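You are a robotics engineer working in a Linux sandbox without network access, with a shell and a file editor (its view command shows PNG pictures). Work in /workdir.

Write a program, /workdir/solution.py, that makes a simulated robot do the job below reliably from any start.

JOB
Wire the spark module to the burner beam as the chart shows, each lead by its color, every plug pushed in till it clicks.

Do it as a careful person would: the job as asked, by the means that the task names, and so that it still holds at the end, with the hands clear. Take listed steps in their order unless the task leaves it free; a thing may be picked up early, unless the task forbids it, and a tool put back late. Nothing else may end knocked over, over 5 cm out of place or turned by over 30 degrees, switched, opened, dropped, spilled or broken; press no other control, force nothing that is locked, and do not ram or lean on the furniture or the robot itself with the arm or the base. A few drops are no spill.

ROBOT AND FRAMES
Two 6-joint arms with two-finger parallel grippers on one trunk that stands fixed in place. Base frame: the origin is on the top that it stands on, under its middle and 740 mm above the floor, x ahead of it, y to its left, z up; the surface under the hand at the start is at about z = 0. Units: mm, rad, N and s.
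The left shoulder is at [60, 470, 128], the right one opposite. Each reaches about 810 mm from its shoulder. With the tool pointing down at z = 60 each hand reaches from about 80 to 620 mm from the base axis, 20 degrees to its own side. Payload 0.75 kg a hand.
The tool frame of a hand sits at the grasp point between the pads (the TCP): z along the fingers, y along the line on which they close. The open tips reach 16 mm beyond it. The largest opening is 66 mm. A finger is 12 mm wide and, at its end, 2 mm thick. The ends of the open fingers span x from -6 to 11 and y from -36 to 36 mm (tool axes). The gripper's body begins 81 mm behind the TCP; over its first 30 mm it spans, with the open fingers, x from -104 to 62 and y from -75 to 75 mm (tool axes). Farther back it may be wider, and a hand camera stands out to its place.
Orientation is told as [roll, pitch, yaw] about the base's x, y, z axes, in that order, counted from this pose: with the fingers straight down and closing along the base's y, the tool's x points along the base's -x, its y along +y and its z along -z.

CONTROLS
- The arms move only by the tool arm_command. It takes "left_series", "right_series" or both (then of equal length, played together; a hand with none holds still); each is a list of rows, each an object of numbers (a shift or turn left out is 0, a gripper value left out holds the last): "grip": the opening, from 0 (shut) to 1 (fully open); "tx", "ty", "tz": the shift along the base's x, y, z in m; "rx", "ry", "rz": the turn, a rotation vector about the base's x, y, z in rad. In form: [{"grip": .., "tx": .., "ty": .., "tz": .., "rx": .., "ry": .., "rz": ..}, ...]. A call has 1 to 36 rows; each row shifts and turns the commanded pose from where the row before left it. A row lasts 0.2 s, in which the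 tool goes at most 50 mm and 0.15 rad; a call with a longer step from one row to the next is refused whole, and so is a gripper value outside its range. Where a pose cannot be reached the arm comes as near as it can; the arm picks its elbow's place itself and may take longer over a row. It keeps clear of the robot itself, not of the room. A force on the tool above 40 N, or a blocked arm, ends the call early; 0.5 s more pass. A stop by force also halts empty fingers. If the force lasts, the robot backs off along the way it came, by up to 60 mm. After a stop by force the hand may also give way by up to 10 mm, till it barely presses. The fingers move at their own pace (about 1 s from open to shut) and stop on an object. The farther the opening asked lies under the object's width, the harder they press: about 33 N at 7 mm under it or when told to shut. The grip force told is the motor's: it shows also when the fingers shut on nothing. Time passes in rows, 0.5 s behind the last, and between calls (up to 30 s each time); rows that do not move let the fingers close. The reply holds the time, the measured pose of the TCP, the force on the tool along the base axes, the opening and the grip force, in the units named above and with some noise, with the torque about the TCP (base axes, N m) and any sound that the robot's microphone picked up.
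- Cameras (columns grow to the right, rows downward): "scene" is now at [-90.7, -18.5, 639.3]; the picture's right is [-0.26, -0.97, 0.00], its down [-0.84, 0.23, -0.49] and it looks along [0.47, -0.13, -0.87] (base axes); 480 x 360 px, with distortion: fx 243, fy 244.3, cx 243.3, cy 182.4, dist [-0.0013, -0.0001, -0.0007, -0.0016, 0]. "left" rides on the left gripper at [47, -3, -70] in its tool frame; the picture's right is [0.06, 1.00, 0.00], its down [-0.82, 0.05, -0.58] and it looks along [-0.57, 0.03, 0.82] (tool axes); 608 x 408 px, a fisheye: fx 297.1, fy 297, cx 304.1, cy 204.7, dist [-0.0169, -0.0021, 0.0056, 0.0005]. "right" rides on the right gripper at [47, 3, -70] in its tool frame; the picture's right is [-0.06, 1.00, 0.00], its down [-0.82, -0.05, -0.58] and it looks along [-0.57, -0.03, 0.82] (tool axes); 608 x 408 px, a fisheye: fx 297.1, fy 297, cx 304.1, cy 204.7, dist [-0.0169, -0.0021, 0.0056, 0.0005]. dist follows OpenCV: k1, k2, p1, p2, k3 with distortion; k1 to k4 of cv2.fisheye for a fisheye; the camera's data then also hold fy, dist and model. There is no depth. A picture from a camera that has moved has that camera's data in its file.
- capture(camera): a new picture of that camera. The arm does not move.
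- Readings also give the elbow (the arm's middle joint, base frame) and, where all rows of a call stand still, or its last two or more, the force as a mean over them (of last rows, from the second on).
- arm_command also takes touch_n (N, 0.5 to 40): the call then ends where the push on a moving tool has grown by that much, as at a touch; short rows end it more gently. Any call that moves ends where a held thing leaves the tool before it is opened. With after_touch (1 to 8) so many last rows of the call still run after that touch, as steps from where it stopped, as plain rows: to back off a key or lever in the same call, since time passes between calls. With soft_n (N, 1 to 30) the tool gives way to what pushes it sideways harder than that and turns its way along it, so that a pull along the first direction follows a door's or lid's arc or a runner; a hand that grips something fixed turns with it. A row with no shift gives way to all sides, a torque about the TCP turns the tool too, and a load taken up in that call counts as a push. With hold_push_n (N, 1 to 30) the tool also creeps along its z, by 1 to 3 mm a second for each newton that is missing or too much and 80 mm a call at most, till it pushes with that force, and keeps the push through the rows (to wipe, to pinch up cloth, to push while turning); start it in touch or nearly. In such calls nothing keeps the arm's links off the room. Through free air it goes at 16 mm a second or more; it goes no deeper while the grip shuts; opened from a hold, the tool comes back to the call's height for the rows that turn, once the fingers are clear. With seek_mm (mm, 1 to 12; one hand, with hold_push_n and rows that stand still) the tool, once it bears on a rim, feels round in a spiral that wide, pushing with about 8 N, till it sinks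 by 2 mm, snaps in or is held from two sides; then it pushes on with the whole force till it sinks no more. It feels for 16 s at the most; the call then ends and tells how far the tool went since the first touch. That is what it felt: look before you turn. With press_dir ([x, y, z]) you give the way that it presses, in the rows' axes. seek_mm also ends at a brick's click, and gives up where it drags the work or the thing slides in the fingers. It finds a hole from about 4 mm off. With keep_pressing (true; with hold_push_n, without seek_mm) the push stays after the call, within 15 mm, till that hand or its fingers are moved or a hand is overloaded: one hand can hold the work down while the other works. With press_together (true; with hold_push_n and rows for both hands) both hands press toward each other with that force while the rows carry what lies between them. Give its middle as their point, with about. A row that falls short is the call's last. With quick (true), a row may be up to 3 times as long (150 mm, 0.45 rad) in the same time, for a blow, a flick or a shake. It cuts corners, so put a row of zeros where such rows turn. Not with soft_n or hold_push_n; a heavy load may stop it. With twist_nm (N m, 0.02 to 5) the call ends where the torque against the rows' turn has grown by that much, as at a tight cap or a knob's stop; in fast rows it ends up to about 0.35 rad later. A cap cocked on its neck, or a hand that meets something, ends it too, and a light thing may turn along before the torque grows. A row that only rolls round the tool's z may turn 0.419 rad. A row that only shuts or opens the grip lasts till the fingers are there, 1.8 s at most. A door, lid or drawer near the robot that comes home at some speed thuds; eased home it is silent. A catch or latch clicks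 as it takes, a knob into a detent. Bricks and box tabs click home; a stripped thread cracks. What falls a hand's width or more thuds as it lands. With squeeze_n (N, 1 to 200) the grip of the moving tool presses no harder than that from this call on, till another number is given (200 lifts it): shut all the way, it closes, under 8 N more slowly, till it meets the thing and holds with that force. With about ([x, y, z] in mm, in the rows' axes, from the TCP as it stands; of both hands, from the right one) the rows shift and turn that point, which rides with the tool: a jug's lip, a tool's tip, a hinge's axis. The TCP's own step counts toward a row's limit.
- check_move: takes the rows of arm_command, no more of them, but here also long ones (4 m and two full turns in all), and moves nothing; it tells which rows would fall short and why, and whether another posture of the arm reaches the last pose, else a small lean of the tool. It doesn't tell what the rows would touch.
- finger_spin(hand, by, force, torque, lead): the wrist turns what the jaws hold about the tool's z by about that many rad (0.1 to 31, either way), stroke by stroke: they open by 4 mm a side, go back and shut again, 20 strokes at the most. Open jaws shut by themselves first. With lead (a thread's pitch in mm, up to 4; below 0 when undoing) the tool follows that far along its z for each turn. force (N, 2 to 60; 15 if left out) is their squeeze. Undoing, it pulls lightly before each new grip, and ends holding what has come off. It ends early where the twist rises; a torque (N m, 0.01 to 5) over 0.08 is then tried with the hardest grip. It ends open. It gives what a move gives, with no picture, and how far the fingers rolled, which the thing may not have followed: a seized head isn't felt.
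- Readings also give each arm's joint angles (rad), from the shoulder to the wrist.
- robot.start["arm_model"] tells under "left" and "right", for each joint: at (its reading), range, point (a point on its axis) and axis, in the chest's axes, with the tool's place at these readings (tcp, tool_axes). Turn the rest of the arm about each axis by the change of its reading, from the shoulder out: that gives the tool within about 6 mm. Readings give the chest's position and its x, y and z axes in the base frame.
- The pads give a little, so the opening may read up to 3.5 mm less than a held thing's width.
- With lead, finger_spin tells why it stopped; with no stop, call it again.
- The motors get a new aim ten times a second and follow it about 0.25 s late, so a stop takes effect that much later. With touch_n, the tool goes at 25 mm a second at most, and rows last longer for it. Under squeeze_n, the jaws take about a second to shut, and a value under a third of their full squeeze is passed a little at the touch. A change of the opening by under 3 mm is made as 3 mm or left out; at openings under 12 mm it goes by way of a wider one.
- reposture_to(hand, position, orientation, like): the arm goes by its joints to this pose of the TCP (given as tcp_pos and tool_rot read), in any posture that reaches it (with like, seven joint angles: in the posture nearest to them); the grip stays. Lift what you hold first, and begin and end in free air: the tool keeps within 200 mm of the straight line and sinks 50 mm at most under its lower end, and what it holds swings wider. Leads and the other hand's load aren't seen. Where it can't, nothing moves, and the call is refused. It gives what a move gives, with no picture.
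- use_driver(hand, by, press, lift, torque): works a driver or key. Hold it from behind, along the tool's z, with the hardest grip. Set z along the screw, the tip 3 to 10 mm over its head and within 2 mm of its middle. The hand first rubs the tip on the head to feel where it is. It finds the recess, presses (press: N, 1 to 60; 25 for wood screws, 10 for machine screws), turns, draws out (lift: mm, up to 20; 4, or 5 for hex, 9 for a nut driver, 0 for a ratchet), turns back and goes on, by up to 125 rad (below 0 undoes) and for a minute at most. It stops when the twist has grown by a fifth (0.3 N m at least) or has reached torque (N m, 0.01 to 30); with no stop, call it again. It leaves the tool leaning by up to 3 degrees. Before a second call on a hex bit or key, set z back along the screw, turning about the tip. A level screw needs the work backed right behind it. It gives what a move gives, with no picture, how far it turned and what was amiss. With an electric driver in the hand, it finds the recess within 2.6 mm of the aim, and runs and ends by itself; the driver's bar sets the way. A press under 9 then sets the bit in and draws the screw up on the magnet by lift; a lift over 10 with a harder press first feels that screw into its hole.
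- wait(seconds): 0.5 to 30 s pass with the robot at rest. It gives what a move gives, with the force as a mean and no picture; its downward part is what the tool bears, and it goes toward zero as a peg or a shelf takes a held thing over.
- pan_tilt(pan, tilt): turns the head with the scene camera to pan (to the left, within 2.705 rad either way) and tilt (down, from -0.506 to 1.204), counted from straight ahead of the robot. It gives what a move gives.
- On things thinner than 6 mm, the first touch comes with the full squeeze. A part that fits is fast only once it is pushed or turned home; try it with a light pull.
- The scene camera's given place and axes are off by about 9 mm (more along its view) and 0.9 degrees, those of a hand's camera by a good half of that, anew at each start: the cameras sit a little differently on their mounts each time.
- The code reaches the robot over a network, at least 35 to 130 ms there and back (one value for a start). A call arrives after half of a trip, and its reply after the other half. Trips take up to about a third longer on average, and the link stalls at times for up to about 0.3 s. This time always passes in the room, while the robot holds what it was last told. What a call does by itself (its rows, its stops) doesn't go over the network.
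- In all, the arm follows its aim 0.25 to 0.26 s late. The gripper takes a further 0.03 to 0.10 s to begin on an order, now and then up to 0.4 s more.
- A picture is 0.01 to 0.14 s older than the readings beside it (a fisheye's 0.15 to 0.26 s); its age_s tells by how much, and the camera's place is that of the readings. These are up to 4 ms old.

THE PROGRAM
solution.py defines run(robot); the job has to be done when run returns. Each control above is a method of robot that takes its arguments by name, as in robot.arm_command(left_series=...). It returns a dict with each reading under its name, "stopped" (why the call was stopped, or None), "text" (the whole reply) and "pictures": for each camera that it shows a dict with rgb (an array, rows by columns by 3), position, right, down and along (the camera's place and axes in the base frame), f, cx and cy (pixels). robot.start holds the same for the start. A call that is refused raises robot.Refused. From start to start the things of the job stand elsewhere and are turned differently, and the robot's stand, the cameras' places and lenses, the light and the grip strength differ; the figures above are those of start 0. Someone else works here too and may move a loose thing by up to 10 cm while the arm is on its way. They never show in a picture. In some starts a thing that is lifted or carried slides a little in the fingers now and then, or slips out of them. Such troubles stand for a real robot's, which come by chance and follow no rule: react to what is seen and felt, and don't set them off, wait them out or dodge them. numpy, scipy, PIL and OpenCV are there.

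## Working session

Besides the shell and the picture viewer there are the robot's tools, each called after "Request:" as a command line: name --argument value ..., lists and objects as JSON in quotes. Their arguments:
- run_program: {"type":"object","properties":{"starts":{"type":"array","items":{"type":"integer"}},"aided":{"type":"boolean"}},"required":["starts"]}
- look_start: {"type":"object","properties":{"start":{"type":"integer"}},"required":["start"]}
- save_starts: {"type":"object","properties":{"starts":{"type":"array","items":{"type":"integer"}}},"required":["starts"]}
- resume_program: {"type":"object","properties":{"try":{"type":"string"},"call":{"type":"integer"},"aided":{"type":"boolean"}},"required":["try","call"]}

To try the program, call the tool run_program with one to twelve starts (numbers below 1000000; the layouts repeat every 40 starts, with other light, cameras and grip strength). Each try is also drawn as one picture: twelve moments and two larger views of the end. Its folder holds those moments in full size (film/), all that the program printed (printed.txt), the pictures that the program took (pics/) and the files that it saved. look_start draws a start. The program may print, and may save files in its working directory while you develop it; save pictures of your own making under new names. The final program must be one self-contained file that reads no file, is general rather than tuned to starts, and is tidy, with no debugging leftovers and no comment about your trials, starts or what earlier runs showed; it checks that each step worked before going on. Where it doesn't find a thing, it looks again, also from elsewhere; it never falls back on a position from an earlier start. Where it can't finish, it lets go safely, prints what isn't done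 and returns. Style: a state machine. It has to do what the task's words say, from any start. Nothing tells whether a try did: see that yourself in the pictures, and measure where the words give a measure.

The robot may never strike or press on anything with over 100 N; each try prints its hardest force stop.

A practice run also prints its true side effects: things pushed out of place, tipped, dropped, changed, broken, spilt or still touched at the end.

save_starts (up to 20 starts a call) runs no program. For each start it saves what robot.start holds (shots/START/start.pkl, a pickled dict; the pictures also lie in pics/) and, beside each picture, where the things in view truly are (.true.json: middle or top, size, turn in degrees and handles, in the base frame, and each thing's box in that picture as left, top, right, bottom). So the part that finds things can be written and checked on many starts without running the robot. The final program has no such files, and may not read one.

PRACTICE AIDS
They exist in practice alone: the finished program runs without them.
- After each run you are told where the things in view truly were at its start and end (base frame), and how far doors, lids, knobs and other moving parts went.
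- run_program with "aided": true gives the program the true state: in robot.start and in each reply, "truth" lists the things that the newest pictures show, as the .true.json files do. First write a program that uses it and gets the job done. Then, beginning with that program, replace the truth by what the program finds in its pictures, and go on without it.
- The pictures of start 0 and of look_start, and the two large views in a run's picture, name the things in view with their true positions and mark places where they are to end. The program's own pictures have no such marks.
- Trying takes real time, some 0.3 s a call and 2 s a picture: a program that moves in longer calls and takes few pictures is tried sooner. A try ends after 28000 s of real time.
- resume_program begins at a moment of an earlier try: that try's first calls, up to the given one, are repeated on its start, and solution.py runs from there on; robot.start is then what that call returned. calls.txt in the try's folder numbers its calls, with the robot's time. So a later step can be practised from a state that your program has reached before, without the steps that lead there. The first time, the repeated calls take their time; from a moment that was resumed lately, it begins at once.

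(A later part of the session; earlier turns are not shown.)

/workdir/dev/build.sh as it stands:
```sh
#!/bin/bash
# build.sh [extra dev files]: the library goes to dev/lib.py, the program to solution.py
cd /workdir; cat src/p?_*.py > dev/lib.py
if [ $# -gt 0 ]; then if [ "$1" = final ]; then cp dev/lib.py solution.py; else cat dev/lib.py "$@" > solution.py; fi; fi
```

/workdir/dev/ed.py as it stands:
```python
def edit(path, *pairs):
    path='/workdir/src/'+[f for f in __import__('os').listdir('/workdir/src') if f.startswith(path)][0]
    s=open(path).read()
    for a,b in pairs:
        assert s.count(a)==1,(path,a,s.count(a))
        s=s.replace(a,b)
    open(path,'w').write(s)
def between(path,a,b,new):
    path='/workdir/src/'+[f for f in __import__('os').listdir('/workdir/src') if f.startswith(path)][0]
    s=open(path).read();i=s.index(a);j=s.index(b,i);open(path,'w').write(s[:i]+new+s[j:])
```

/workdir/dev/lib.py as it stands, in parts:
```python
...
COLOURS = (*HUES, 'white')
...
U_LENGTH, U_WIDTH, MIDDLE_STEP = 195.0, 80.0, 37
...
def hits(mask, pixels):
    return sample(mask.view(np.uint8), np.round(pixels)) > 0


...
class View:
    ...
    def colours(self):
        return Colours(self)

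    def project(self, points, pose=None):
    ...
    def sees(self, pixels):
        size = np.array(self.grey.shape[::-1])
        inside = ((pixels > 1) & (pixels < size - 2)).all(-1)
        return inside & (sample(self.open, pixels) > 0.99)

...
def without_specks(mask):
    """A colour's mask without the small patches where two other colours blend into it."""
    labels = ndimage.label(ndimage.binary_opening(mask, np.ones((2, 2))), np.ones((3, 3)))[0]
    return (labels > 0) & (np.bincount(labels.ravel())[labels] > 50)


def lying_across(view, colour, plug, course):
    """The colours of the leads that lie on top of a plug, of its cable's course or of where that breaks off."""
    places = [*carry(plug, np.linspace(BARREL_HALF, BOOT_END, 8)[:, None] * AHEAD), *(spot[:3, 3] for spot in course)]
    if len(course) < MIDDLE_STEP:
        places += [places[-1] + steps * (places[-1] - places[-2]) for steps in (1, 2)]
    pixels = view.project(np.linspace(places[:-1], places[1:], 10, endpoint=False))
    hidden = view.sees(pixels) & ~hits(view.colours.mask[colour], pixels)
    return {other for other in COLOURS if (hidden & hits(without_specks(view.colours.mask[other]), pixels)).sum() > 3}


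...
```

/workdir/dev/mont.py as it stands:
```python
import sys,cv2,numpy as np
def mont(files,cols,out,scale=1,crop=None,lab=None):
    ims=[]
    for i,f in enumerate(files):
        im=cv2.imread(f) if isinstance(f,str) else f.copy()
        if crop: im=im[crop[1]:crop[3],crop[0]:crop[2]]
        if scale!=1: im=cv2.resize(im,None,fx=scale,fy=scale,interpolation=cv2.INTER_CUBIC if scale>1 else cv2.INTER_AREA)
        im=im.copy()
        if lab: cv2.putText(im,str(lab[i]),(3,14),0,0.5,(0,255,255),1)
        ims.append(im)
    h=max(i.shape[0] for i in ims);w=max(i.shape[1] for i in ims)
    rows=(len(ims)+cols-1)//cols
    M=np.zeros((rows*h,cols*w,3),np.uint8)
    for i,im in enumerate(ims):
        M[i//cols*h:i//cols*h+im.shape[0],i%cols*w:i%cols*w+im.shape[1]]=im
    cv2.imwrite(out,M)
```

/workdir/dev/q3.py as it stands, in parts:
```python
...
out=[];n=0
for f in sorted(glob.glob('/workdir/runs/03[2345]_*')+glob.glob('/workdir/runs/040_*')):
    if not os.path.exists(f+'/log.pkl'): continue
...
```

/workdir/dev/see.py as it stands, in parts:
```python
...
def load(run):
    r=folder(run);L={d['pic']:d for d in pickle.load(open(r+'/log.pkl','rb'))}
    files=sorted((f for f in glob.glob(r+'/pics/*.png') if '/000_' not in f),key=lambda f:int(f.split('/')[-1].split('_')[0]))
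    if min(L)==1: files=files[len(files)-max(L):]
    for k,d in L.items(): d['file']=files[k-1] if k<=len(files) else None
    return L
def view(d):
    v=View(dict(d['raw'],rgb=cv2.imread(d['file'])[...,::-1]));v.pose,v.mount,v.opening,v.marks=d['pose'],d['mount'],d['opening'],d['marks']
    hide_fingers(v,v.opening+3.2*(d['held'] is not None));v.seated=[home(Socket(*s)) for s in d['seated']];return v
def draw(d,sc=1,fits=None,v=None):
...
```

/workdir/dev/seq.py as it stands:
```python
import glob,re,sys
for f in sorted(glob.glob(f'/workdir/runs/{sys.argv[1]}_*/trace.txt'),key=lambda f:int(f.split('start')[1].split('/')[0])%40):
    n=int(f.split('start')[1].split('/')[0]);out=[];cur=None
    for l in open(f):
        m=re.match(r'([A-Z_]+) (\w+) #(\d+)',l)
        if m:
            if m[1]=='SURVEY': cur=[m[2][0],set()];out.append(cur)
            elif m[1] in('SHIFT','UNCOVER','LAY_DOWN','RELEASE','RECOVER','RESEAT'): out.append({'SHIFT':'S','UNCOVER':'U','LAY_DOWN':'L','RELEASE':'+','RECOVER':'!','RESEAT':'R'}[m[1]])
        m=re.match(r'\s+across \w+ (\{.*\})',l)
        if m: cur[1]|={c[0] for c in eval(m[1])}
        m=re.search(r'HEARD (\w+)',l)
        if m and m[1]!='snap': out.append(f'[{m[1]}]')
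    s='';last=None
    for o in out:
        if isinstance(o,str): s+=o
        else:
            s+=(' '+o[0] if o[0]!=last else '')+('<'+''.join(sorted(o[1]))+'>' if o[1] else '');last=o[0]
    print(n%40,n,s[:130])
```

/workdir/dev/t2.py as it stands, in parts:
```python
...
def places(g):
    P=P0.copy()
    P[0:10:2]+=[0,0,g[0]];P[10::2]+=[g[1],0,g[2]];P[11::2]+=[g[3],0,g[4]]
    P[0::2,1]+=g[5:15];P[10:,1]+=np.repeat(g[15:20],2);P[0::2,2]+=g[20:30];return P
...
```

View /workdir/v/a.png

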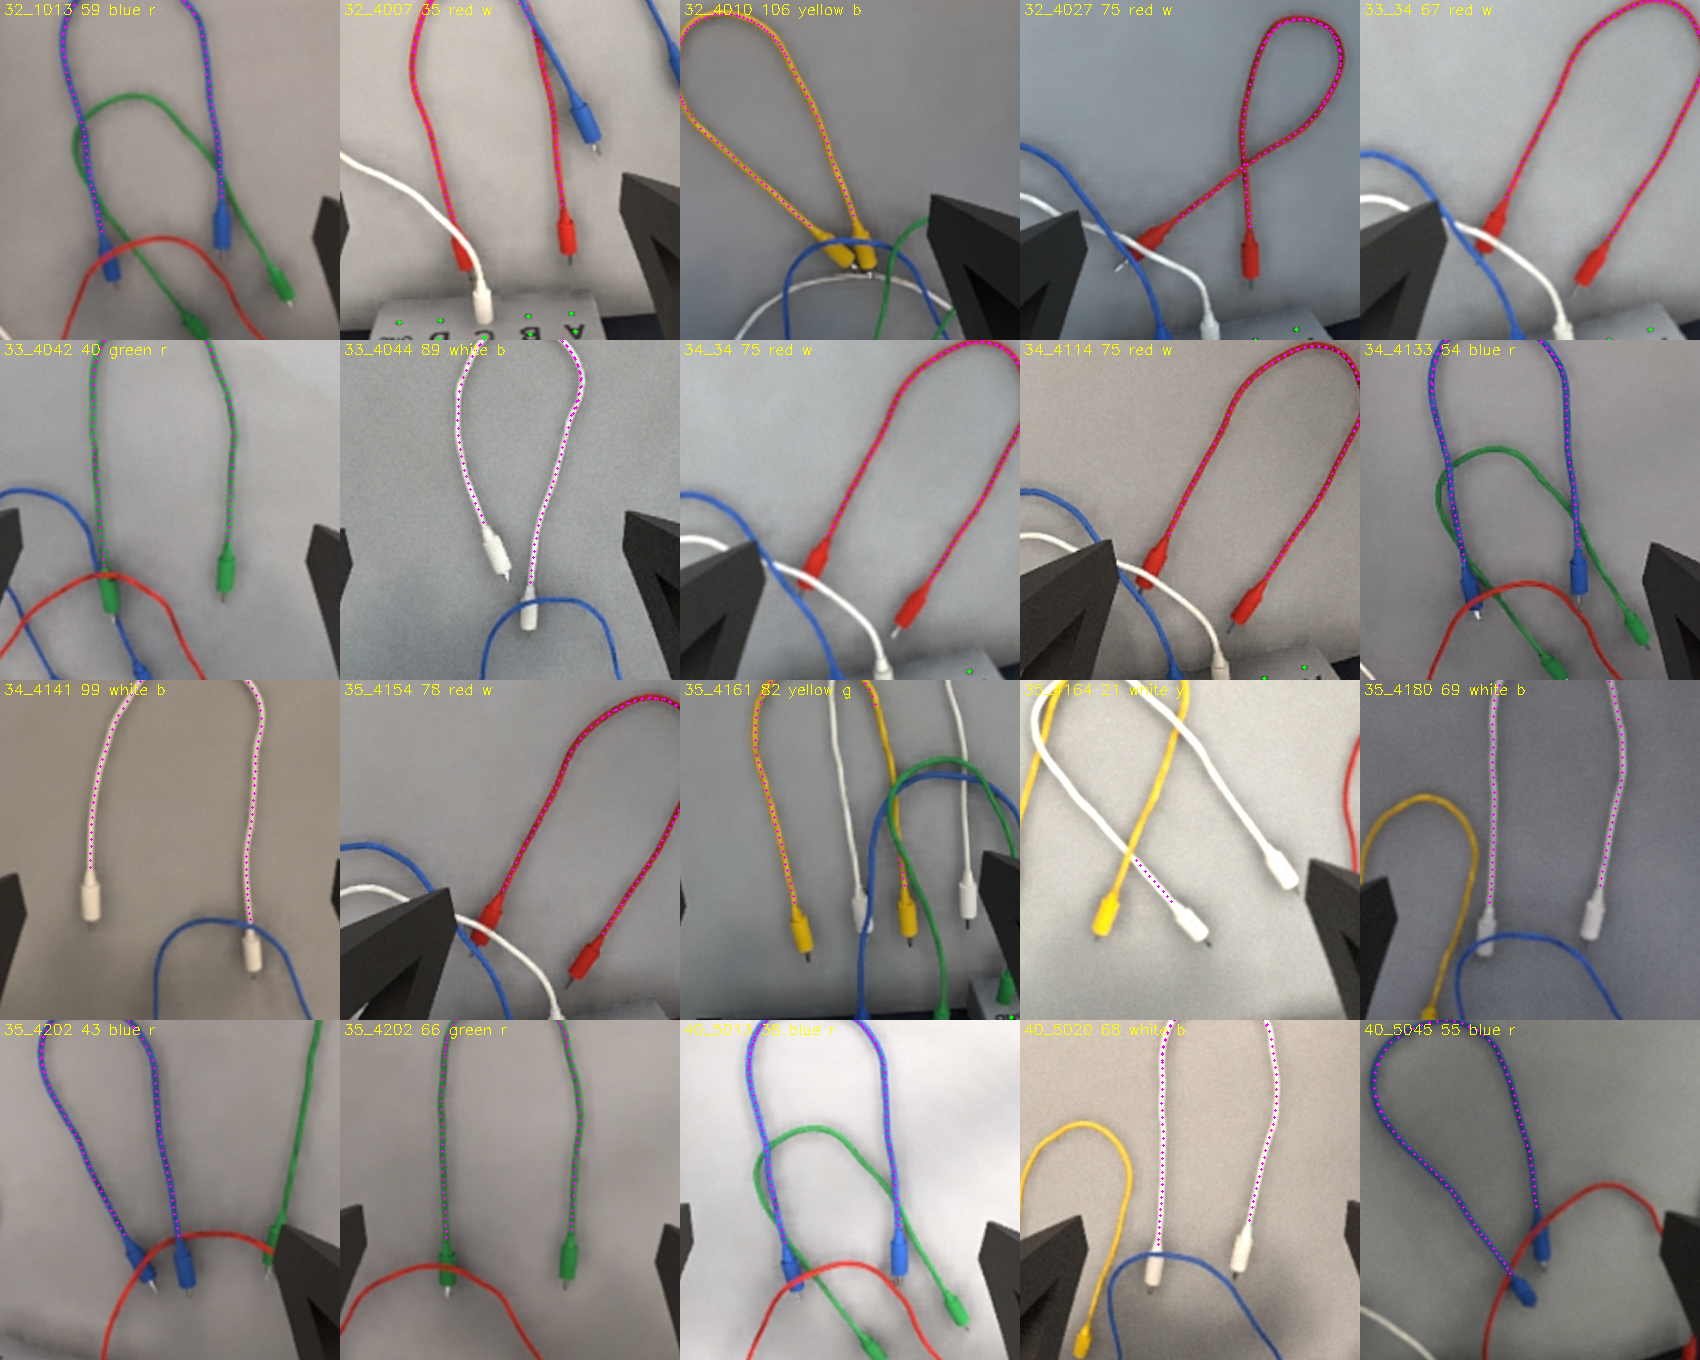

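```bash
cd /workdir/dev; cat > q4.py <<'E'
from see import *
import os,collections
def ext(v,c,course,n):
    pl=[s[:3,3] for s in course];pl=[pl[-1]+k*(pl[-1]-pl[-2]) for k in range(n+1)]
    px=v.project(np.linspace(pl[:-1],pl[1:],10,endpoint=False));hid=v.sees(px)&~hits(v.colours.mask[c],px)
    return ''.join(o[0] for o in COLOURS if (hid&hits(without_specks(v.colours.mask[o]),px)).sum()>3)
for f in sorted(glob.glob('/workdir/runs/03[2345]_*')+glob.glob('/workdir/runs/040_*')):
    if not os.path.exists(f+'/log.pkl'): continue
    r=os.path.basename(f).replace('start','').lstrip('0');L=load(r)
    for k,d in L.items():
        if d['state']=='survey' and d.get('courses'):
            for course in d['courses']:
                if 2<=len(course)<MIDDLE_STEP:
                    v=view(d);e=[ext(v,d['colour'],course,n) for n in (2,3,4,6)]
                    if any(e): print(r,k,d['colour'],len(course),e)
E
python q4.py
```

```text
32_1013 37 white 30 ['', '', '', 'y']
32_4007 18 white 36 ['', '', 'b', 'b']
32_4017 36 white 18 ['', 'y', 'y', 'y']
32_4023 89 green 5 ['', 'b', 'b', 'b']
32_650573 36 white 30 ['', '', '', 'y']
33_4017 36 white 16 ['', '', '', 'y']
33_4057 97 white 9 ['', 'b', 'b', 'b']
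33_4057 101 white 9 ['', 'b', 'b', 'b']
35_4161 82 yellow 5 ['g', 'g', 'g', 'g']
35_4161 104 white 3 ['', 'b', 'b', 'b']
35_4164 21 white 9 ['y', 'y', 'y', 'y']
40_4081 89 yellow 6 ['', '', '', 'b']
40_5013 36 white 31 ['', '', '', 'y']
40_5044 98 white 29 ['', '', '', 'r']
40_650573 38 white 30 ['', '', '', 'y']
```

```bash
cd /workdir/dev; cat > q5.py <<'E'
from see import *
out=[]
for r,k in (('32_1013',37),('32_4007',18),('32_4017',36),('32_4023',89),('33_4057',97),('33_4057',101),('35_4161',104),('40_5044',98),('40_4081',89),('40_5013',36)):
    d=load(r)[k];v=view(d)
    course=min((c for c in d['courses'] if c),key=len)
    mid=v.project(course[-1][:3,3]);im=draw(d,2,fits=[],v=v)
    x=int(np.clip(mid[0]*2-150,0,1216-300));y=int(np.clip(mid[1]*2-150,0,816-300))
    out.append((im[y:y+300,x:x+300],f'{r} {k} {d["colour"]}'))
mont([o[0] for o in out],5,'/workdir/v/a.png',lab=[o[1] for o in out])
E
python q5.py
```

```text
(no output)
```

View /workdir/v/a.png

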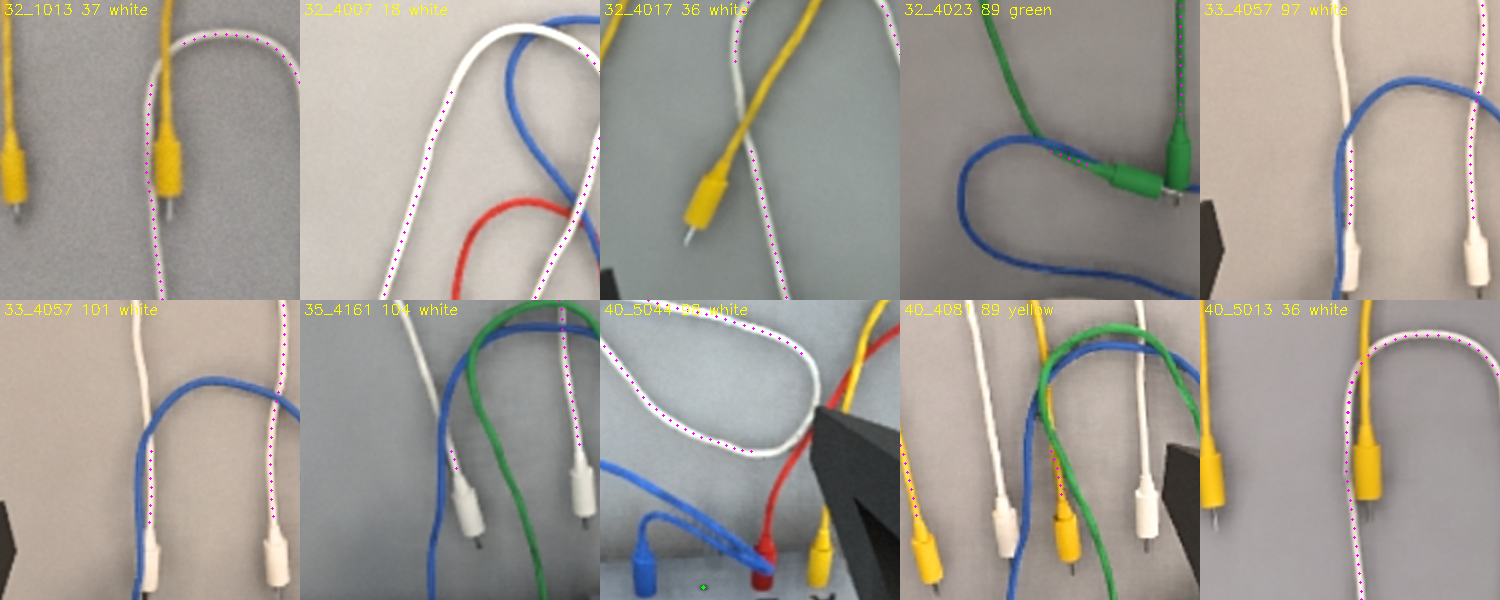

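```bash
cd /workdir/dev; cat > /tmp/e.py <<'E'
from ed import *
edit('p3',('''    if len(course) < MIDDLE_STEP:
        places += [places[-1] + steps * (places[-1] - places[-2]) for steps in (1, 2)]
''','''    if len(course) < MIDDLE_STEP - 12:
        places += [places[-1] + steps * (places[-1] - places[-2]) for steps in range(1, 7)]
'''))
E
PYTHONPATH=. python /tmp/e.py; ./build.sh dev/debug.py; python -m py_compile ../solution.py && echo ok
```

```text
ok
```

Request:
run_program --starts '[4081,5044,5045,4154,4202,4180,4027,4133,4057,4023]' --aided true

```text
start 4081: the program ran to its end; ended at 792 s after 426 calls; force stops 0; side effects: none; picture: runs/041_start4081/film.png
truly, at the start (base frame, mm): red lead middle [211.0, -62.0, 3.0]; red plug middle [333.0, -47.0, 7.0], turned -102.0 degrees; red plug middle [317.0, -125.0, 7.0], turned -102.0 degrees; yellow lead middle [261.0, -300.0, 4.0]; yellow plug middle [373.0, -247.0, 6.0], turned -84.0 degrees; yellow plug middle [382.0, -327.0, 6.0], turned -84.0 degrees; blue lead middle [227.0, 54.0, 4.0]; blue plug middle [343.0, 73.0, 6.0], turned -98.0 degrees; blue plug middle [343.0, 26.0, 7.0], turned -87.0 degrees; white lead middle [247.0, -253.0, 3.0]; white plug middle [359.0, -201.0, 7.0], turned -84.0 degrees; white plug middle [368.0, -281.0, 7.0], turned -84.0 degrees; green lead middle [297.0, 70.0, 3.0]; green plug middle [405.0, 127.0, 7.0], turned -84.0 degrees; green plug middle [421.0, 48.0, 7.0], turned -81.0 degrees
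truly, at the end (base frame, mm): red lead middle [338.0, 47.0, 15.0]; red plug middle [459.0, 145.0, 32.0], turned -90.0 degrees; red plug middle [427.0, -66.0, 32.0], turned -90.0 degrees; yellow lead middle [341.0, 20.0, 19.0]; yellow plug middle [427.0, -32.0, 32.0], turned -90.0 degrees; yellow plug middle [459.0, 65.0, 32.0], turned -90.0 degrees; blue lead middle [332.0, -219.0, 15.0]; blue plug middle [427.0, -134.0, 32.0], turned -90.0 degrees; blue plug middle [459.0, -285.0, 32.0], turned -90.0 degrees; white lead middle [345.0, -233.0, 21.0]; white plug middle [427.0, -100.0, 32.0], turned -90.0 degrees; white plug middle [459.0, -355.0, 32.0], turned -90.0 degrees; green lead middle [329.0, -208.0, 17.0]; green plug middle [427.0, -168.0, 32.0], turned -90.0 degrees; green plug middle [459.0, -220.0, 32.0], turned -90.0 degrees
All leads are plugged in as the chart shows.
calls 426 pics 138 sim 791.7 real 1508 white:4 red:2 PUSH:10 blue:3 SHIFT:4 green:3 yellow:3

start 5044: the program ran to its end; ended at 880 s after 461 calls; force stops 0; side effects: none; picture: runs/041_start5044/film.png
truly, at the start (base frame, mm): red lead middle [286.0, -51.0, 3.0]; red plug middle [396.0, 8.0, 7.0], turned -81.0 degrees; red plug middle [407.0, -71.0, 7.0], turned -82.0 degrees; yellow lead middle [235.0, -261.0, 4.0]; yellow plug middle [358.0, -273.0, 7.0], turned -115.0 degrees; yellow plug middle [325.0, -347.0, 6.0], turned -115.0 degrees; blue lead middle [201.0, 0.0, 4.0]; blue plug middle [328.0, 32.0, 7.0], turned -94.0 degrees; blue plug middle [305.0, -58.0, 7.0], turned -94.0 degrees; white lead middle [251.0, -241.0, 4.0]; white plug middle [326.0, -142.0, 7.0], turned -55.0 degrees; white plug middle [368.0, -208.0, 6.0], turned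 -55.0 degrees; green lead middle [253.0, 160.0, 3.0]; green plug middle [325.0, 261.0, 7.0], turned -54.0 degrees; green plug middle [372.0, 195.0, 7.0], turned -54.0 degrees
truly, at the end (base frame, mm): red lead middle [388.0, 97.0, 15.0]; red plug middle [509.0, 195.0, 32.0], turned -90.0 degrees; red plug middle [477.0, -16.0, 32.0], turned -90.0 degrees; yellow lead middle [379.0, 80.0, 16.0]; yellow plug middle [509.0, 115.0, 32.0], turned -90.0 degrees; yellow plug middle [477.0, 18.0, 32.0], turned -90.0 degrees; blue lead middle [382.0, -168.0, 14.0]; blue plug middle [477.0, -84.0, 32.0], turned -90.0 degrees; blue plug middle [509.0, -235.0, 32.0], turned -90.0 degrees; white lead middle [421.0, -184.0, 22.0]; white plug middle [509.0, -305.0, 32.0], turned -90.0 degrees; white plug middle [477.0, -50.0, 32.0], turned -90.0 degrees; green lead middle [379.0, -162.0, 17.0]; green plug middle [477.0, -118.0, 32.0], turned -90.0 degrees; green plug middle [509.0, -170.0, 32.0], turned -90.0 degrees
All leads are plugged in as the chart shows.
calls 461 pics 150 sim 879.9 real 1624 red:4 white:4 blue:2 PUSH:10 SHIFT:5 yellow:3 green:4

start 5045: the program ran to its end; ended at 734 s after 424 calls; force stops 0; side effects: none; picture: runs/041_start5045/film.png
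truly, at the start (base frame, mm): red lead middle [261.0, 4.0, 3.0]; red plug middle [370.0, 61.0, 7.0], turned -81.0 degrees; red plug middle [383.0, -18.0, 7.0], turned -81.0 degrees; yellow lead middle [223.0, -244.0, 3.0]; yellow plug middle [345.0, -227.0, 7.0], turned -101.0 degrees; yellow plug middle [330.0, -306.0, 7.0], turned -101.0 degrees; blue lead middle [205.0, 54.0, 4.0]; blue plug middle [322.0, 95.0, 7.0], turned -92.0 degrees; blue plug middle [322.0, 13.0, 6.0], turned -88.0 degrees; white lead middle [297.0, -136.0, 3.0]; white plug middle [418.0, -110.0, 7.0], turned -97.0 degrees; white plug middle [408.0, -190.0, 7.0], turned -97.0 degrees; green lead middle [244.0, 319.0, 3.0]; green plug middle [366.0, 335.0, 7.0], turned -101.0 degrees; green plug middle [350.0, 256.0, 7.0], turned -101.0 degrees
truly, at the end (base frame, mm): red lead middle [388.0, 145.0, 16.0]; red plug middle [509.0, 245.0, 32.0], turned -90.0 degrees; red plug middle [477.0, 34.0, 32.0], turned -90.0 degrees; yellow lead middle [380.0, 132.0, 17.0]; yellow plug middle [509.0, 165.0, 32.0], turned -90.0 degrees; yellow plug middle [477.0, 68.0, 32.0], turned -90.0 degrees; blue lead middle [382.0, -117.0, 15.0]; blue plug middle [477.0, -34.0, 32.0], turned -90.0 degrees; blue plug middle [509.0, -185.0, 32.0], turned -90.0 degrees; white lead middle [396.0, -133.0, 15.0]; white plug middle [477.0, 0.0, 32.0], turned -89.0 degrees; white plug middle [509.0, -255.0, 32.0], turned -90.0 degrees; green lead middle [381.0, -116.0, 18.0]; green plug middle [477.0, -68.0, 32.0], turned -90.0 degrees; green plug middle [509.0, -120.0, 32.0], turned -90.0 degrees
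All leads are plugged in as the chart shows.
calls 424 pics 138 sim 734.4 real 1390 red:2 PUSH:10 white:2 blue:3 SHIFT:3 yellow:3 green:4 LAY_DOWN:1

start 4154: the program ran to its end; ended at 807 s after 451 calls; force stops 0; side effects: none; picture: runs/041_start4154/film.png
truly, at the start (base frame, mm): red lead middle [320.0, 20.0, 3.0]; red plug middle [436.0, -21.0, 7.0], turned -129.0 degrees; red plug middle [387.0, -83.0, 7.0], turned -128.0 degrees; yellow lead middle [235.0, -281.0, 3.0]; yellow plug middle [356.0, -304.0, 7.0], turned -119.0 degrees; yellow plug middle [317.0, -373.0, 7.0], turned -119.0 degrees; blue lead middle [242.0, 122.0, 4.0]; blue plug middle [366.0, 108.0, 7.0], turned -114.0 degrees; blue plug middle [331.0, 38.0, 7.0], turned -115.0 degrees; white lead middle [351.0, -159.0, 3.0]; white plug middle [474.0, -155.0, 7.0], turned -107.0 degrees; white plug middle [451.0, -231.0, 7.0], turned -107.0 degrees; green lead middle [251.0, 234.0, 3.0]; green plug middle [359.0, 294.0, 7.0], turned -80.0 degrees; green plug middle [373.0, 215.0, 7.0], turned -80.0 degrees
truly, at the end (base frame, mm): red lead middle [388.0, 97.0, 16.0]; red plug middle [509.0, 195.0, 32.0], turned -90.0 degrees; red plug middle [477.0, -16.0, 32.0], turned -90.0 degrees; yellow lead middle [380.0, 81.0, 17.0]; yellow plug middle [509.0, 115.0, 32.0], turned -90.0 degrees; yellow plug middle [477.0, 18.0, 32.0], turned -90.0 degrees; blue lead middle [382.0, -171.0, 15.0]; blue plug middle [477.0, -84.0, 32.0], turned -90.0 degrees; blue plug middle [509.0, -235.0, 32.0], turned -90.0 degrees; white lead middle [396.0, -183.0, 15.0]; white plug middle [477.0, -50.0, 32.0], turned -90.0 degrees; white plug middle [509.0, -305.0, 32.0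], turned -90.0 degrees; green lead middle [380.0, -164.0, 17.0]; green plug middle [477.0, -118.0, 32.0], turned -90.0 degrees; green plug middle [509.0, -170.0, 32.0], turned -90.0 degrees
All leads are plugged in as the chart shows.
calls 451 pics 146 sim 806.6 real 1472 red:4 white:2 PUSH:10 blue:4 SHIFT:4 LAY_DOWN:1 yellow:3 green:3

start 4202: the program ran to its end; ended at 936 s after 490 calls; force stops 0; side effects: none; picture: runs/041_start4202/film.png
truly, at the start (base frame, mm): red lead middle [274.0, -12.0, 4.0]; red plug middle [397.0, -12.0, 7.0], turned -108.0 degrees; red plug middle [372.0, -88.0, 7.0], turned -109.0 degrees; yellow lead middle [223.0, -262.0, 3.0]; yellow plug middle [352.0, -272.0, 7.0], turned -118.0 degrees; yellow plug middle [308.0, -342.0, 7.0], turned -105.0 degrees; blue lead middle [334.0, 52.0, 3.0]; blue plug middle [430.0, 129.0, 7.0], turned -70.0 degrees; blue plug middle [457.0, 54.0, 7.0], turned -70.0 degrees; white lead middle [252.0, -219.0, 4.0]; white plug middle [343.0, -136.0, 6.0], turned -68.0 degrees; white plug middle [375.0, -210.0, 6.0], turned -67.0 degrees; green lead middle [207.0, 141.0, 3.0]; green plug middle [322.0, 187.0, 7.0], turned -87.0 degrees; green plug middle [326.0, 107.0, 7.0], turned -87.0 degrees
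truly, at the end (base frame, mm): red lead middle [388.0, 92.0, 16.0]; red plug middle [509.0, 195.0, 32.0], turned -89.0 degrees; red plug middle [477.0, -16.0, 32.0], turned -90.0 degrees; yellow lead middle [380.0, 82.0, 16.0]; yellow plug middle [509.0, 115.0, 32.0], turned -90.0 degrees; yellow plug middle [477.0, 18.0, 32.0], turned -90.0 degrees; blue lead middle [382.0, -169.0, 15.0]; blue plug middle [477.0, -84.0, 32.0], turned -90.0 degrees; blue plug middle [509.0, -235.0, 32.0], turned -90.0 degrees; white lead middle [395.0, -182.0, 21.0]; white plug middle [477.0, -50.0, 32.0], turned -90.0 degrees; white plug middle [509.0, -305.0, 32.0], turned -90.0 degrees; green lead middle [383.0, -171.0, 17.0]; green plug middle [477.0, -118.0, 32.0], turned -90.0 degrees; green plug middle [509.0, -170.0, 32.0], turned -90.0 degrees
All leads are plugged in as the chart shows.
calls 490 pics 156 sim 935.9 real 1706 red:2 PUSH:10 white:5 blue:4 SHIFT:5 green:3 yellow:4 UNCOVER:1 LAY_DOWN:1

start 4180: the program ran to its end; ended at 865 s after 448 calls; force stops 0; side effects: none; picture: runs/041_start4180/film.png
truly, at the start (base frame, mm): red lead middle [316.0, -66.0, 3.0]; red plug middle [434.0, -29.0, 7.0], turned -91.0 degrees; red plug middle [432.0, -109.0, 7.0], turned -92.0 degrees; yellow lead middle [284.0, -254.0, 3.0]; yellow plug middle [406.0, -268.0, 7.0], turned -115.0 degrees; yellow plug middle [372.0, -340.0, 7.0], turned -115.0 degrees; blue lead middle [192.0, -57.0, 4.0]; blue plug middle [288.0, 28.0, 7.0], turned -64.0 degrees; blue plug middle [309.0, -49.0, 7.0], turned -66.0 degrees; white lead middle [211.0, -137.0, 4.0]; white plug middle [331.0, -126.0, 6.0], turned -102.0 degrees; white plug middle [319.0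, -202.0, 7.0], turned -103.0 degrees; green lead middle [333.0, 272.0, 3.0]; green plug middle [456.0, 281.0, 7.0], turned -105.0 degrees; green plug middle [436.0, 203.0, 7.0], turned -105.0 degrees
truly, at the end (base frame, mm): red lead middle [388.0, 97.0, 15.0]; red plug middle [509.0, 195.0, 32.0], turned -90.0 degrees; red plug middle [477.0, -16.0, 32.0], turned -90.0 degrees; yellow lead middle [379.0, 81.0, 16.0]; yellow plug middle [509.0, 115.0, 32.0], turned -90.0 degrees; yellow plug middle [477.0, 18.0, 32.0], turned -90.0 degrees; blue lead middle [382.0, -168.0, 14.0]; blue plug middle [477.0, -84.0, 32.0], turned -90.0 degrees; blue plug middle [509.0, -235.0, 32.0], turned -90.0 degrees; white lead middle [396.0, -183.0, 18.0]; white plug middle [477.0, -50.0, 32.0], turned -90.0 degrees; white plug middle [509.0, -305.0, 32.0], turned -90.0 degrees; green lead middle [380.0, -162.0, 18.0]; green plug middle [477.0, -118.0, 32.0], turned -90.0 degrees; green plug middle [509.0, -170.0, 32.0], turned -90.0 degrees
All leads are plugged in as the chart shows.
calls 448 pics 146 sim 864.7 real 1578 red:4 white:4 blue:3 SHIFT:5 PUSH:10 yellow:3 green:3

start 4027: the program ran to its end; ended at 788 s after 443 calls; force stops 0; side effects: none; picture: runs/041_start4027/film.png
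truly, at the start (base frame, mm): red lead middle [312.0, -6.0, 4.0]; red plug middle [433.0, -32.0, 6.0], turned -121.0 degrees; red plug middle [391.0, -100.0, 6.0], turned -121.0 degrees; yellow lead middle [346.0, -323.0, 3.0]; yellow plug middle [470.0, -329.0, 7.0], turned -112.0 degrees; yellow plug middle [440.0, -403.0, 7.0], turned -112.0 degrees; blue lead middle [277.0, 53.0, 3.0]; blue plug middle [391.0, 103.0, 7.0], turned -86.0 degrees; blue plug middle [396.0, 24.0, 7.0], turned -88.0 degrees; white lead middle [353.0, -138.0, 3.0]; white plug middle [473.0, -167.0, 7.0], turned -122.0 degrees; white plug middle [431.0, -234.0, 7.0], turned -122.0 degrees; green lead middle [323.0, 247.0, 3.0]; green plug middle [444.0, 273.0, 7.0], turned -97.0 degrees; green plug middle [434.0, 193.0, 7.0], turned -97.0 degrees
truly, at the end (base frame, mm): red lead middle [388.0, 98.0, 15.0]; red plug middle [509.0, 195.0, 32.0], turned -90.0 degrees; red plug middle [477.0, -16.0, 32.0], turned -90.0 degrees; yellow lead middle [380.0, 80.0, 16.0]; yellow plug middle [509.0, 115.0, 32.0], turned -90.0 degrees; yellow plug middle [477.0, 18.0, 32.0], turned -90.0 degrees; blue lead middle [382.0, -169.0, 15.0]; blue plug middle [477.0, -84.0, 32.0], turned -90.0 degrees; blue plug middle [509.0, -235.0, 32.0], turned -90.0 degrees; white lead middle [396.0, -183.0, 16.0]; white plug middle [477.0, -50.0, 32.0], turned -90.0 degrees; white plug middle [509.0, -305.0, 32.0], turned -90.0 degrees; green lead middle [380.0, -162.0, 18.0]; green plug middle [477.0, -118.0, 32.0], turned -90.0 degrees; green plug middle [509.0, -170.0, 32.0], turned -90.0 degrees
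All leads are plugged in as the chart shows.
calls 443 pics 145 sim 787.8 real 1500 red:4 white:2 PUSH:10 blue:3 SHIFT:4 yellow:3 green:3

start 4133: the program ran to its end; ended at 1151 s after 659 calls; force stops 1, the hardest at 40 N; side effects: none; picture: runs/041_start4133/film.png
truly, at the start (base frame, mm): red lead middle [311.0, 64.0, 3.0]; red plug middle [439.0, 90.0, 7.0], turned -112.0 degrees; red plug middle [408.0, 16.0, 7.0], turned -112.0 degrees; yellow lead middle [185.0, -192.0, 3.0]; yellow plug middle [304.0, -161.0, 7.0], turned -94.0 degrees; yellow plug middle [298.0, -241.0, 7.0], turned -95.0 degrees; blue lead middle [212.0, 141.0, 4.0]; blue plug middle [318.0, 204.0, 7.0], turned -79.0 degrees; blue plug middle [335.0, 124.0, 7.0], turned -79.0 degrees; white lead middle [315.0, -131.0, 3.0]; white plug middle [432.0, -91.0, 7.0], turned -90.0 degrees; white plug middle [432.0, -171.0, 7.0], turned -90.0 degrees; green lead middle [295.0, 161.0, 3.0]; green plug middle [365.0, 262.0, 7.0], turned -52.0 degrees; green plug middle [413.0, 198.0, 7.0], turned -52.0 degrees
truly, at the end (base frame, mm): red lead middle [390.0, 184.0, 15.0]; red plug middle [509.0, 295.0, 32.0], turned -90.0 degrees; red plug middle [477.0, 84.0, 32.0], turned -90.0 degrees; yellow lead middle [380.0, 180.0, 16.0]; yellow plug middle [509.0, 215.0, 32.0], turned -90.0 degrees; yellow plug middle [477.0, 118.0, 32.0], turned -90.0 degrees; blue lead middle [381.0, -62.0, 20.0]; blue plug middle [476.0, 16.0, 32.0], turned -89.0 degrees; blue plug middle [508.0, -135.0, 32.0], turned -90.0 degrees; white lead middle [398.0, -86.0, 25.0]; white plug middle [477.0, 50.0, 32.0], turned -90.0 degrees; white plug middle [509.0, -205.0,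 32.0], turned 90.0 degrees; green lead middle [403.0, -5.0, 28.0]; green plug middle [477.0, -18.0, 32.0], turned -90.0 degrees; green plug middle [509.0, -70.0, 32.0], turned -90.0 degrees
PUSH: the white plug does not click
UNCOVER: the fingers have not closed on the white cable alone
UNCOVER: the fingers have not closed on the white cable alone
All leads are plugged in as the chart shows.
calls 659 pics 208 sim 1150.9 real 2329 red:2 PUSH:12 white:7 blue:3 SHIFT:3 green:5 UNCOVER:7 yellow:6 LAY_DOWN:1 C:1 RESEAT:1 RECOVER:3

start 4057: the program ran to its end; ended at 794 s after 437 calls; force stops 0; side effects: none; picture: runs/041_start4057/film.png
truly, at the start (base frame, mm): red lead middle [255.0, -87.0, 4.0]; red plug middle [377.0, -82.0, 6.0], turned -106.0 degrees; red plug middle [355.0, -159.0, 7.0], turned -106.0 degrees; yellow lead middle [167.0, -291.0, 4.0]; yellow plug middle [286.0, -317.0, 7.0], turned -123.0 degrees; yellow plug middle [246.0, -387.0, 7.0], turned -122.0 degrees; blue lead middle [169.0, -29.0, 3.0]; blue plug middle [292.0, -15.0, 7.0], turned -102.0 degrees; blue plug middle [275.0, -93.0, 7.0], turned -102.0 degrees; white lead middle [254.0, -252.0, 3.0]; white plug middle [365.0, -198.0, 7.0], turned -83.0 degrees; white plug middle [375.0, -278.0, 7.0], turned -83.0 degrees; green lead middle [260.0, 237.0, 3.0]; green plug middle [382.0, 260.0, 7.0], turned -98.0 degrees; green plug middle [370.0, 181.0, 7.0], turned -98.0 degrees
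truly, at the end (base frame, mm): red lead middle [338.0, 47.0, 15.0]; red plug middle [459.0, 145.0, 32.0], turned -90.0 degrees; red plug middle [427.0, -66.0, 32.0], turned -90.0 degrees; yellow lead middle [330.0, 31.0, 16.0]; yellow plug middle [459.0, 65.0, 32.0], turned -90.0 degrees; yellow plug middle [427.0, -32.0, 32.0], turned -90.0 degrees; blue lead middle [333.0, -221.0, 14.0]; blue plug middle [427.0, -134.0, 32.0], turned -90.0 degrees; blue plug middle [459.0, -285.0, 32.0], turned -90.0 degrees; white lead middle [346.0, -234.0, 18.0]; white plug middle [427.0, -100.0, 32.0], turned -90.0 degrees; white plug middle [459.0, -355.0, 32.0], turned -90.0 degrees; green lead middle [330.0, -214.0, 17.0]; green plug middle [427.0, -168.0, 32.0], turned -90.0 degrees; green plug middle [459.0, -220.0, 32.0], turned -90.0 degrees
All leads are plugged in as the chart shows.
calls 437 pics 141 sim 794.3 real 1508 red:2 PUSH:10 white:4 blue:3 SHIFT:4 yellow:3 green:4 LAY_DOWN:1

start 4023: the program ran to its end; ended at 840 s after 461 calls; force stops 0; side effects: none; picture: runs/041_start4023/film.png
truly, at the start (base frame, mm): red lead middle [317.0, -33.0, 3.0]; red plug middle [435.0, 2.0, 7.0], turned -92.0 degrees; red plug middle [432.0, -78.0, 7.0], turned -92.0 degrees; yellow lead middle [325.0, -235.0, 3.0]; yellow plug middle [441.0, -192.0, 7.0], turned -89.0 degrees; yellow plug middle [442.0, -272.0, 7.0], turned -89.0 degrees; blue lead middle [313.0, 89.0, 4.0]; blue plug middle [431.0, 126.0, 7.0], turned -90.0 degrees; blue plug middle [429.0, 46.0, 6.0], turned -92.0 degrees; white lead middle [261.0, -183.0, 4.0]; white plug middle [382.0, -158.0, 7.0], turned -98.0 degrees; white plug middle [373.0, -238.0, 6.0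], turned -97.0 degrees; green lead middle [316.0, 177.0, 4.0]; green plug middle [410.0, 261.0, 7.0], turned -63.0 degrees; green plug middle [437.0, 185.0, 6.0], turned -68.0 degrees
truly, at the end (base frame, mm): red lead middle [388.0, 97.0, 16.0]; red plug middle [509.0, 195.0, 32.0], turned -90.0 degrees; red plug middle [477.0, -16.0, 32.0], turned -90.0 degrees; yellow lead middle [379.0, 74.0, 18.0]; yellow plug middle [509.0, 115.0, 32.0], turned -90.0 degrees; yellow plug middle [477.0, 18.0, 32.0], turned -90.0 degrees; blue lead middle [381.0, -169.0, 18.0]; blue plug middle [477.0, -84.0, 32.0], turned -91.0 degrees; blue plug middle [509.0, -235.0, 32.0], turned -90.0 degrees; white lead middle [396.0, -182.0, 15.0]; white plug middle [477.0, -50.0, 32.0], turned -90.0 degrees; white plug middle [509.0, -305.0, 32.0], turned -90.0 degrees; green lead middle [379.0, -147.0, 16.0]; green plug middle [477.0, -118.0, 32.0], turned -90.0 degrees; green plug middle [509.0, -170.0, 32.0], turned -90.0 degrees
All leads are plugged in as the chart shows.
calls 461 pics 145 sim 840.3 real 1587 red:3 PUSH:10 UNCOVER:1 white:2 blue:3 yellow:3 SHIFT:4 green:5
```

```bash
cd /workdir/dev; python seq.py 041; python - <<'E'
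from see import *
L=load('41_4133');prev=None;o=[]
for k,d in L.items():
    key=(d['state'],d['colour'])
    if key!=prev and d['state'] in('survey','shift','uncover','reach','locate'): o.append(f"{k}:{d['state'][:3]}/{(d['colour'] or '-')[0]}")
    prev=key
print(' '.join(o))
E
grep -n "STOPPED\|TROUBLE" /workdir/runs/041_start4133/trace.txt | cut -c1-200
```

```text
1 4081  w<y> r++ b<r>S++ g<r>S++ y<g>S++ w<bg>S++
2 4202  r++ w<y> b<r>S<r>S++ g<r>S++ y<w>S+U+ w<bg>S+L+
4 5044  r<b> w<y> b++ r<b>S++ y<w>S++ w<b>S++ gS<ry>S++
5 5045  r++ w++ b<r>S++ yS++ gSL++
13 4133  r++ w<y> b<r>S++ g<r>SUU++ ySULU++ w++R!U!U!U+
17 4057  r++ w<y> b<r>S++ yS++ w<b>S++ gSL++
20 4180  r<b> w<b> b<w>S++ r<b>S++ w<b>S++ yS++ gS++
23 4023  r+U+ w++ b<gr> y<w>S++ g<br>S<b>S<b>S++ b++
27 4027  r<b> w++ b<r>S++ r<bw>S++ yS++ gS++
34 4154  r<b> w++ bSL++ r<w>S++ yS++ gS++
18:loc/r 19:sur/r 20:rea/r 27:loc/r 28:rea/r 35:loc/w 36:sur/w 37:loc/b 38:sur/b 40:shi/b 42:loc/b 43:sur/b 44:rea/b 51:loc/b 52:rea/b 59:loc/g 60:sur/g 62:shi/g 64:loc/g 65:sur/g 66:rea/g 67:unc/g 70:loc/g 71:sur/g 72:rea/g 73:unc/g 76:loc/g 77:sur/g 78:rea/g 86:loc/g 87:rea/g 94:loc/y 95:sur/y 97:shi/y 99:loc/y 100:sur/y 102:rea/y 103:unc/y 106:loc/y 107:sur/y 109:rea/y 112:loc/y 113:sur/y 114:rea/y 115:unc/y 118:loc/y 119:sur/y 120:rea/y 128:loc/y 129:rea/y 140:loc/w 145:sur/w 146:rea/w 155:loc/w 156:rea/w 172:loc/w 173:rea/w 174:unc/w 176:loc/w 177:rea/w 178:unc/w 180:loc/w 181:rea/w 188:unc/w 191:loc/w 192:rea/w
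880:     STOPPED stopped in row 5 (right hand): the force on the tool passed its limit at 40 N (the readings are from after the stop); the commanded pose is now the measured one
922:  TROUBLE the white plug does not click
954:  TROUBLE the fingers have not closed on the white cable alone
983:  TROUBLE the fingers have not closed on the white cable alone
```

```bash
cd /workdir/dev; python see.py 41_4133 60,65,71,77,86,95,100,107,113,119,128,140,145,155,172,191 4 0.7
```

```text
(no output)
```

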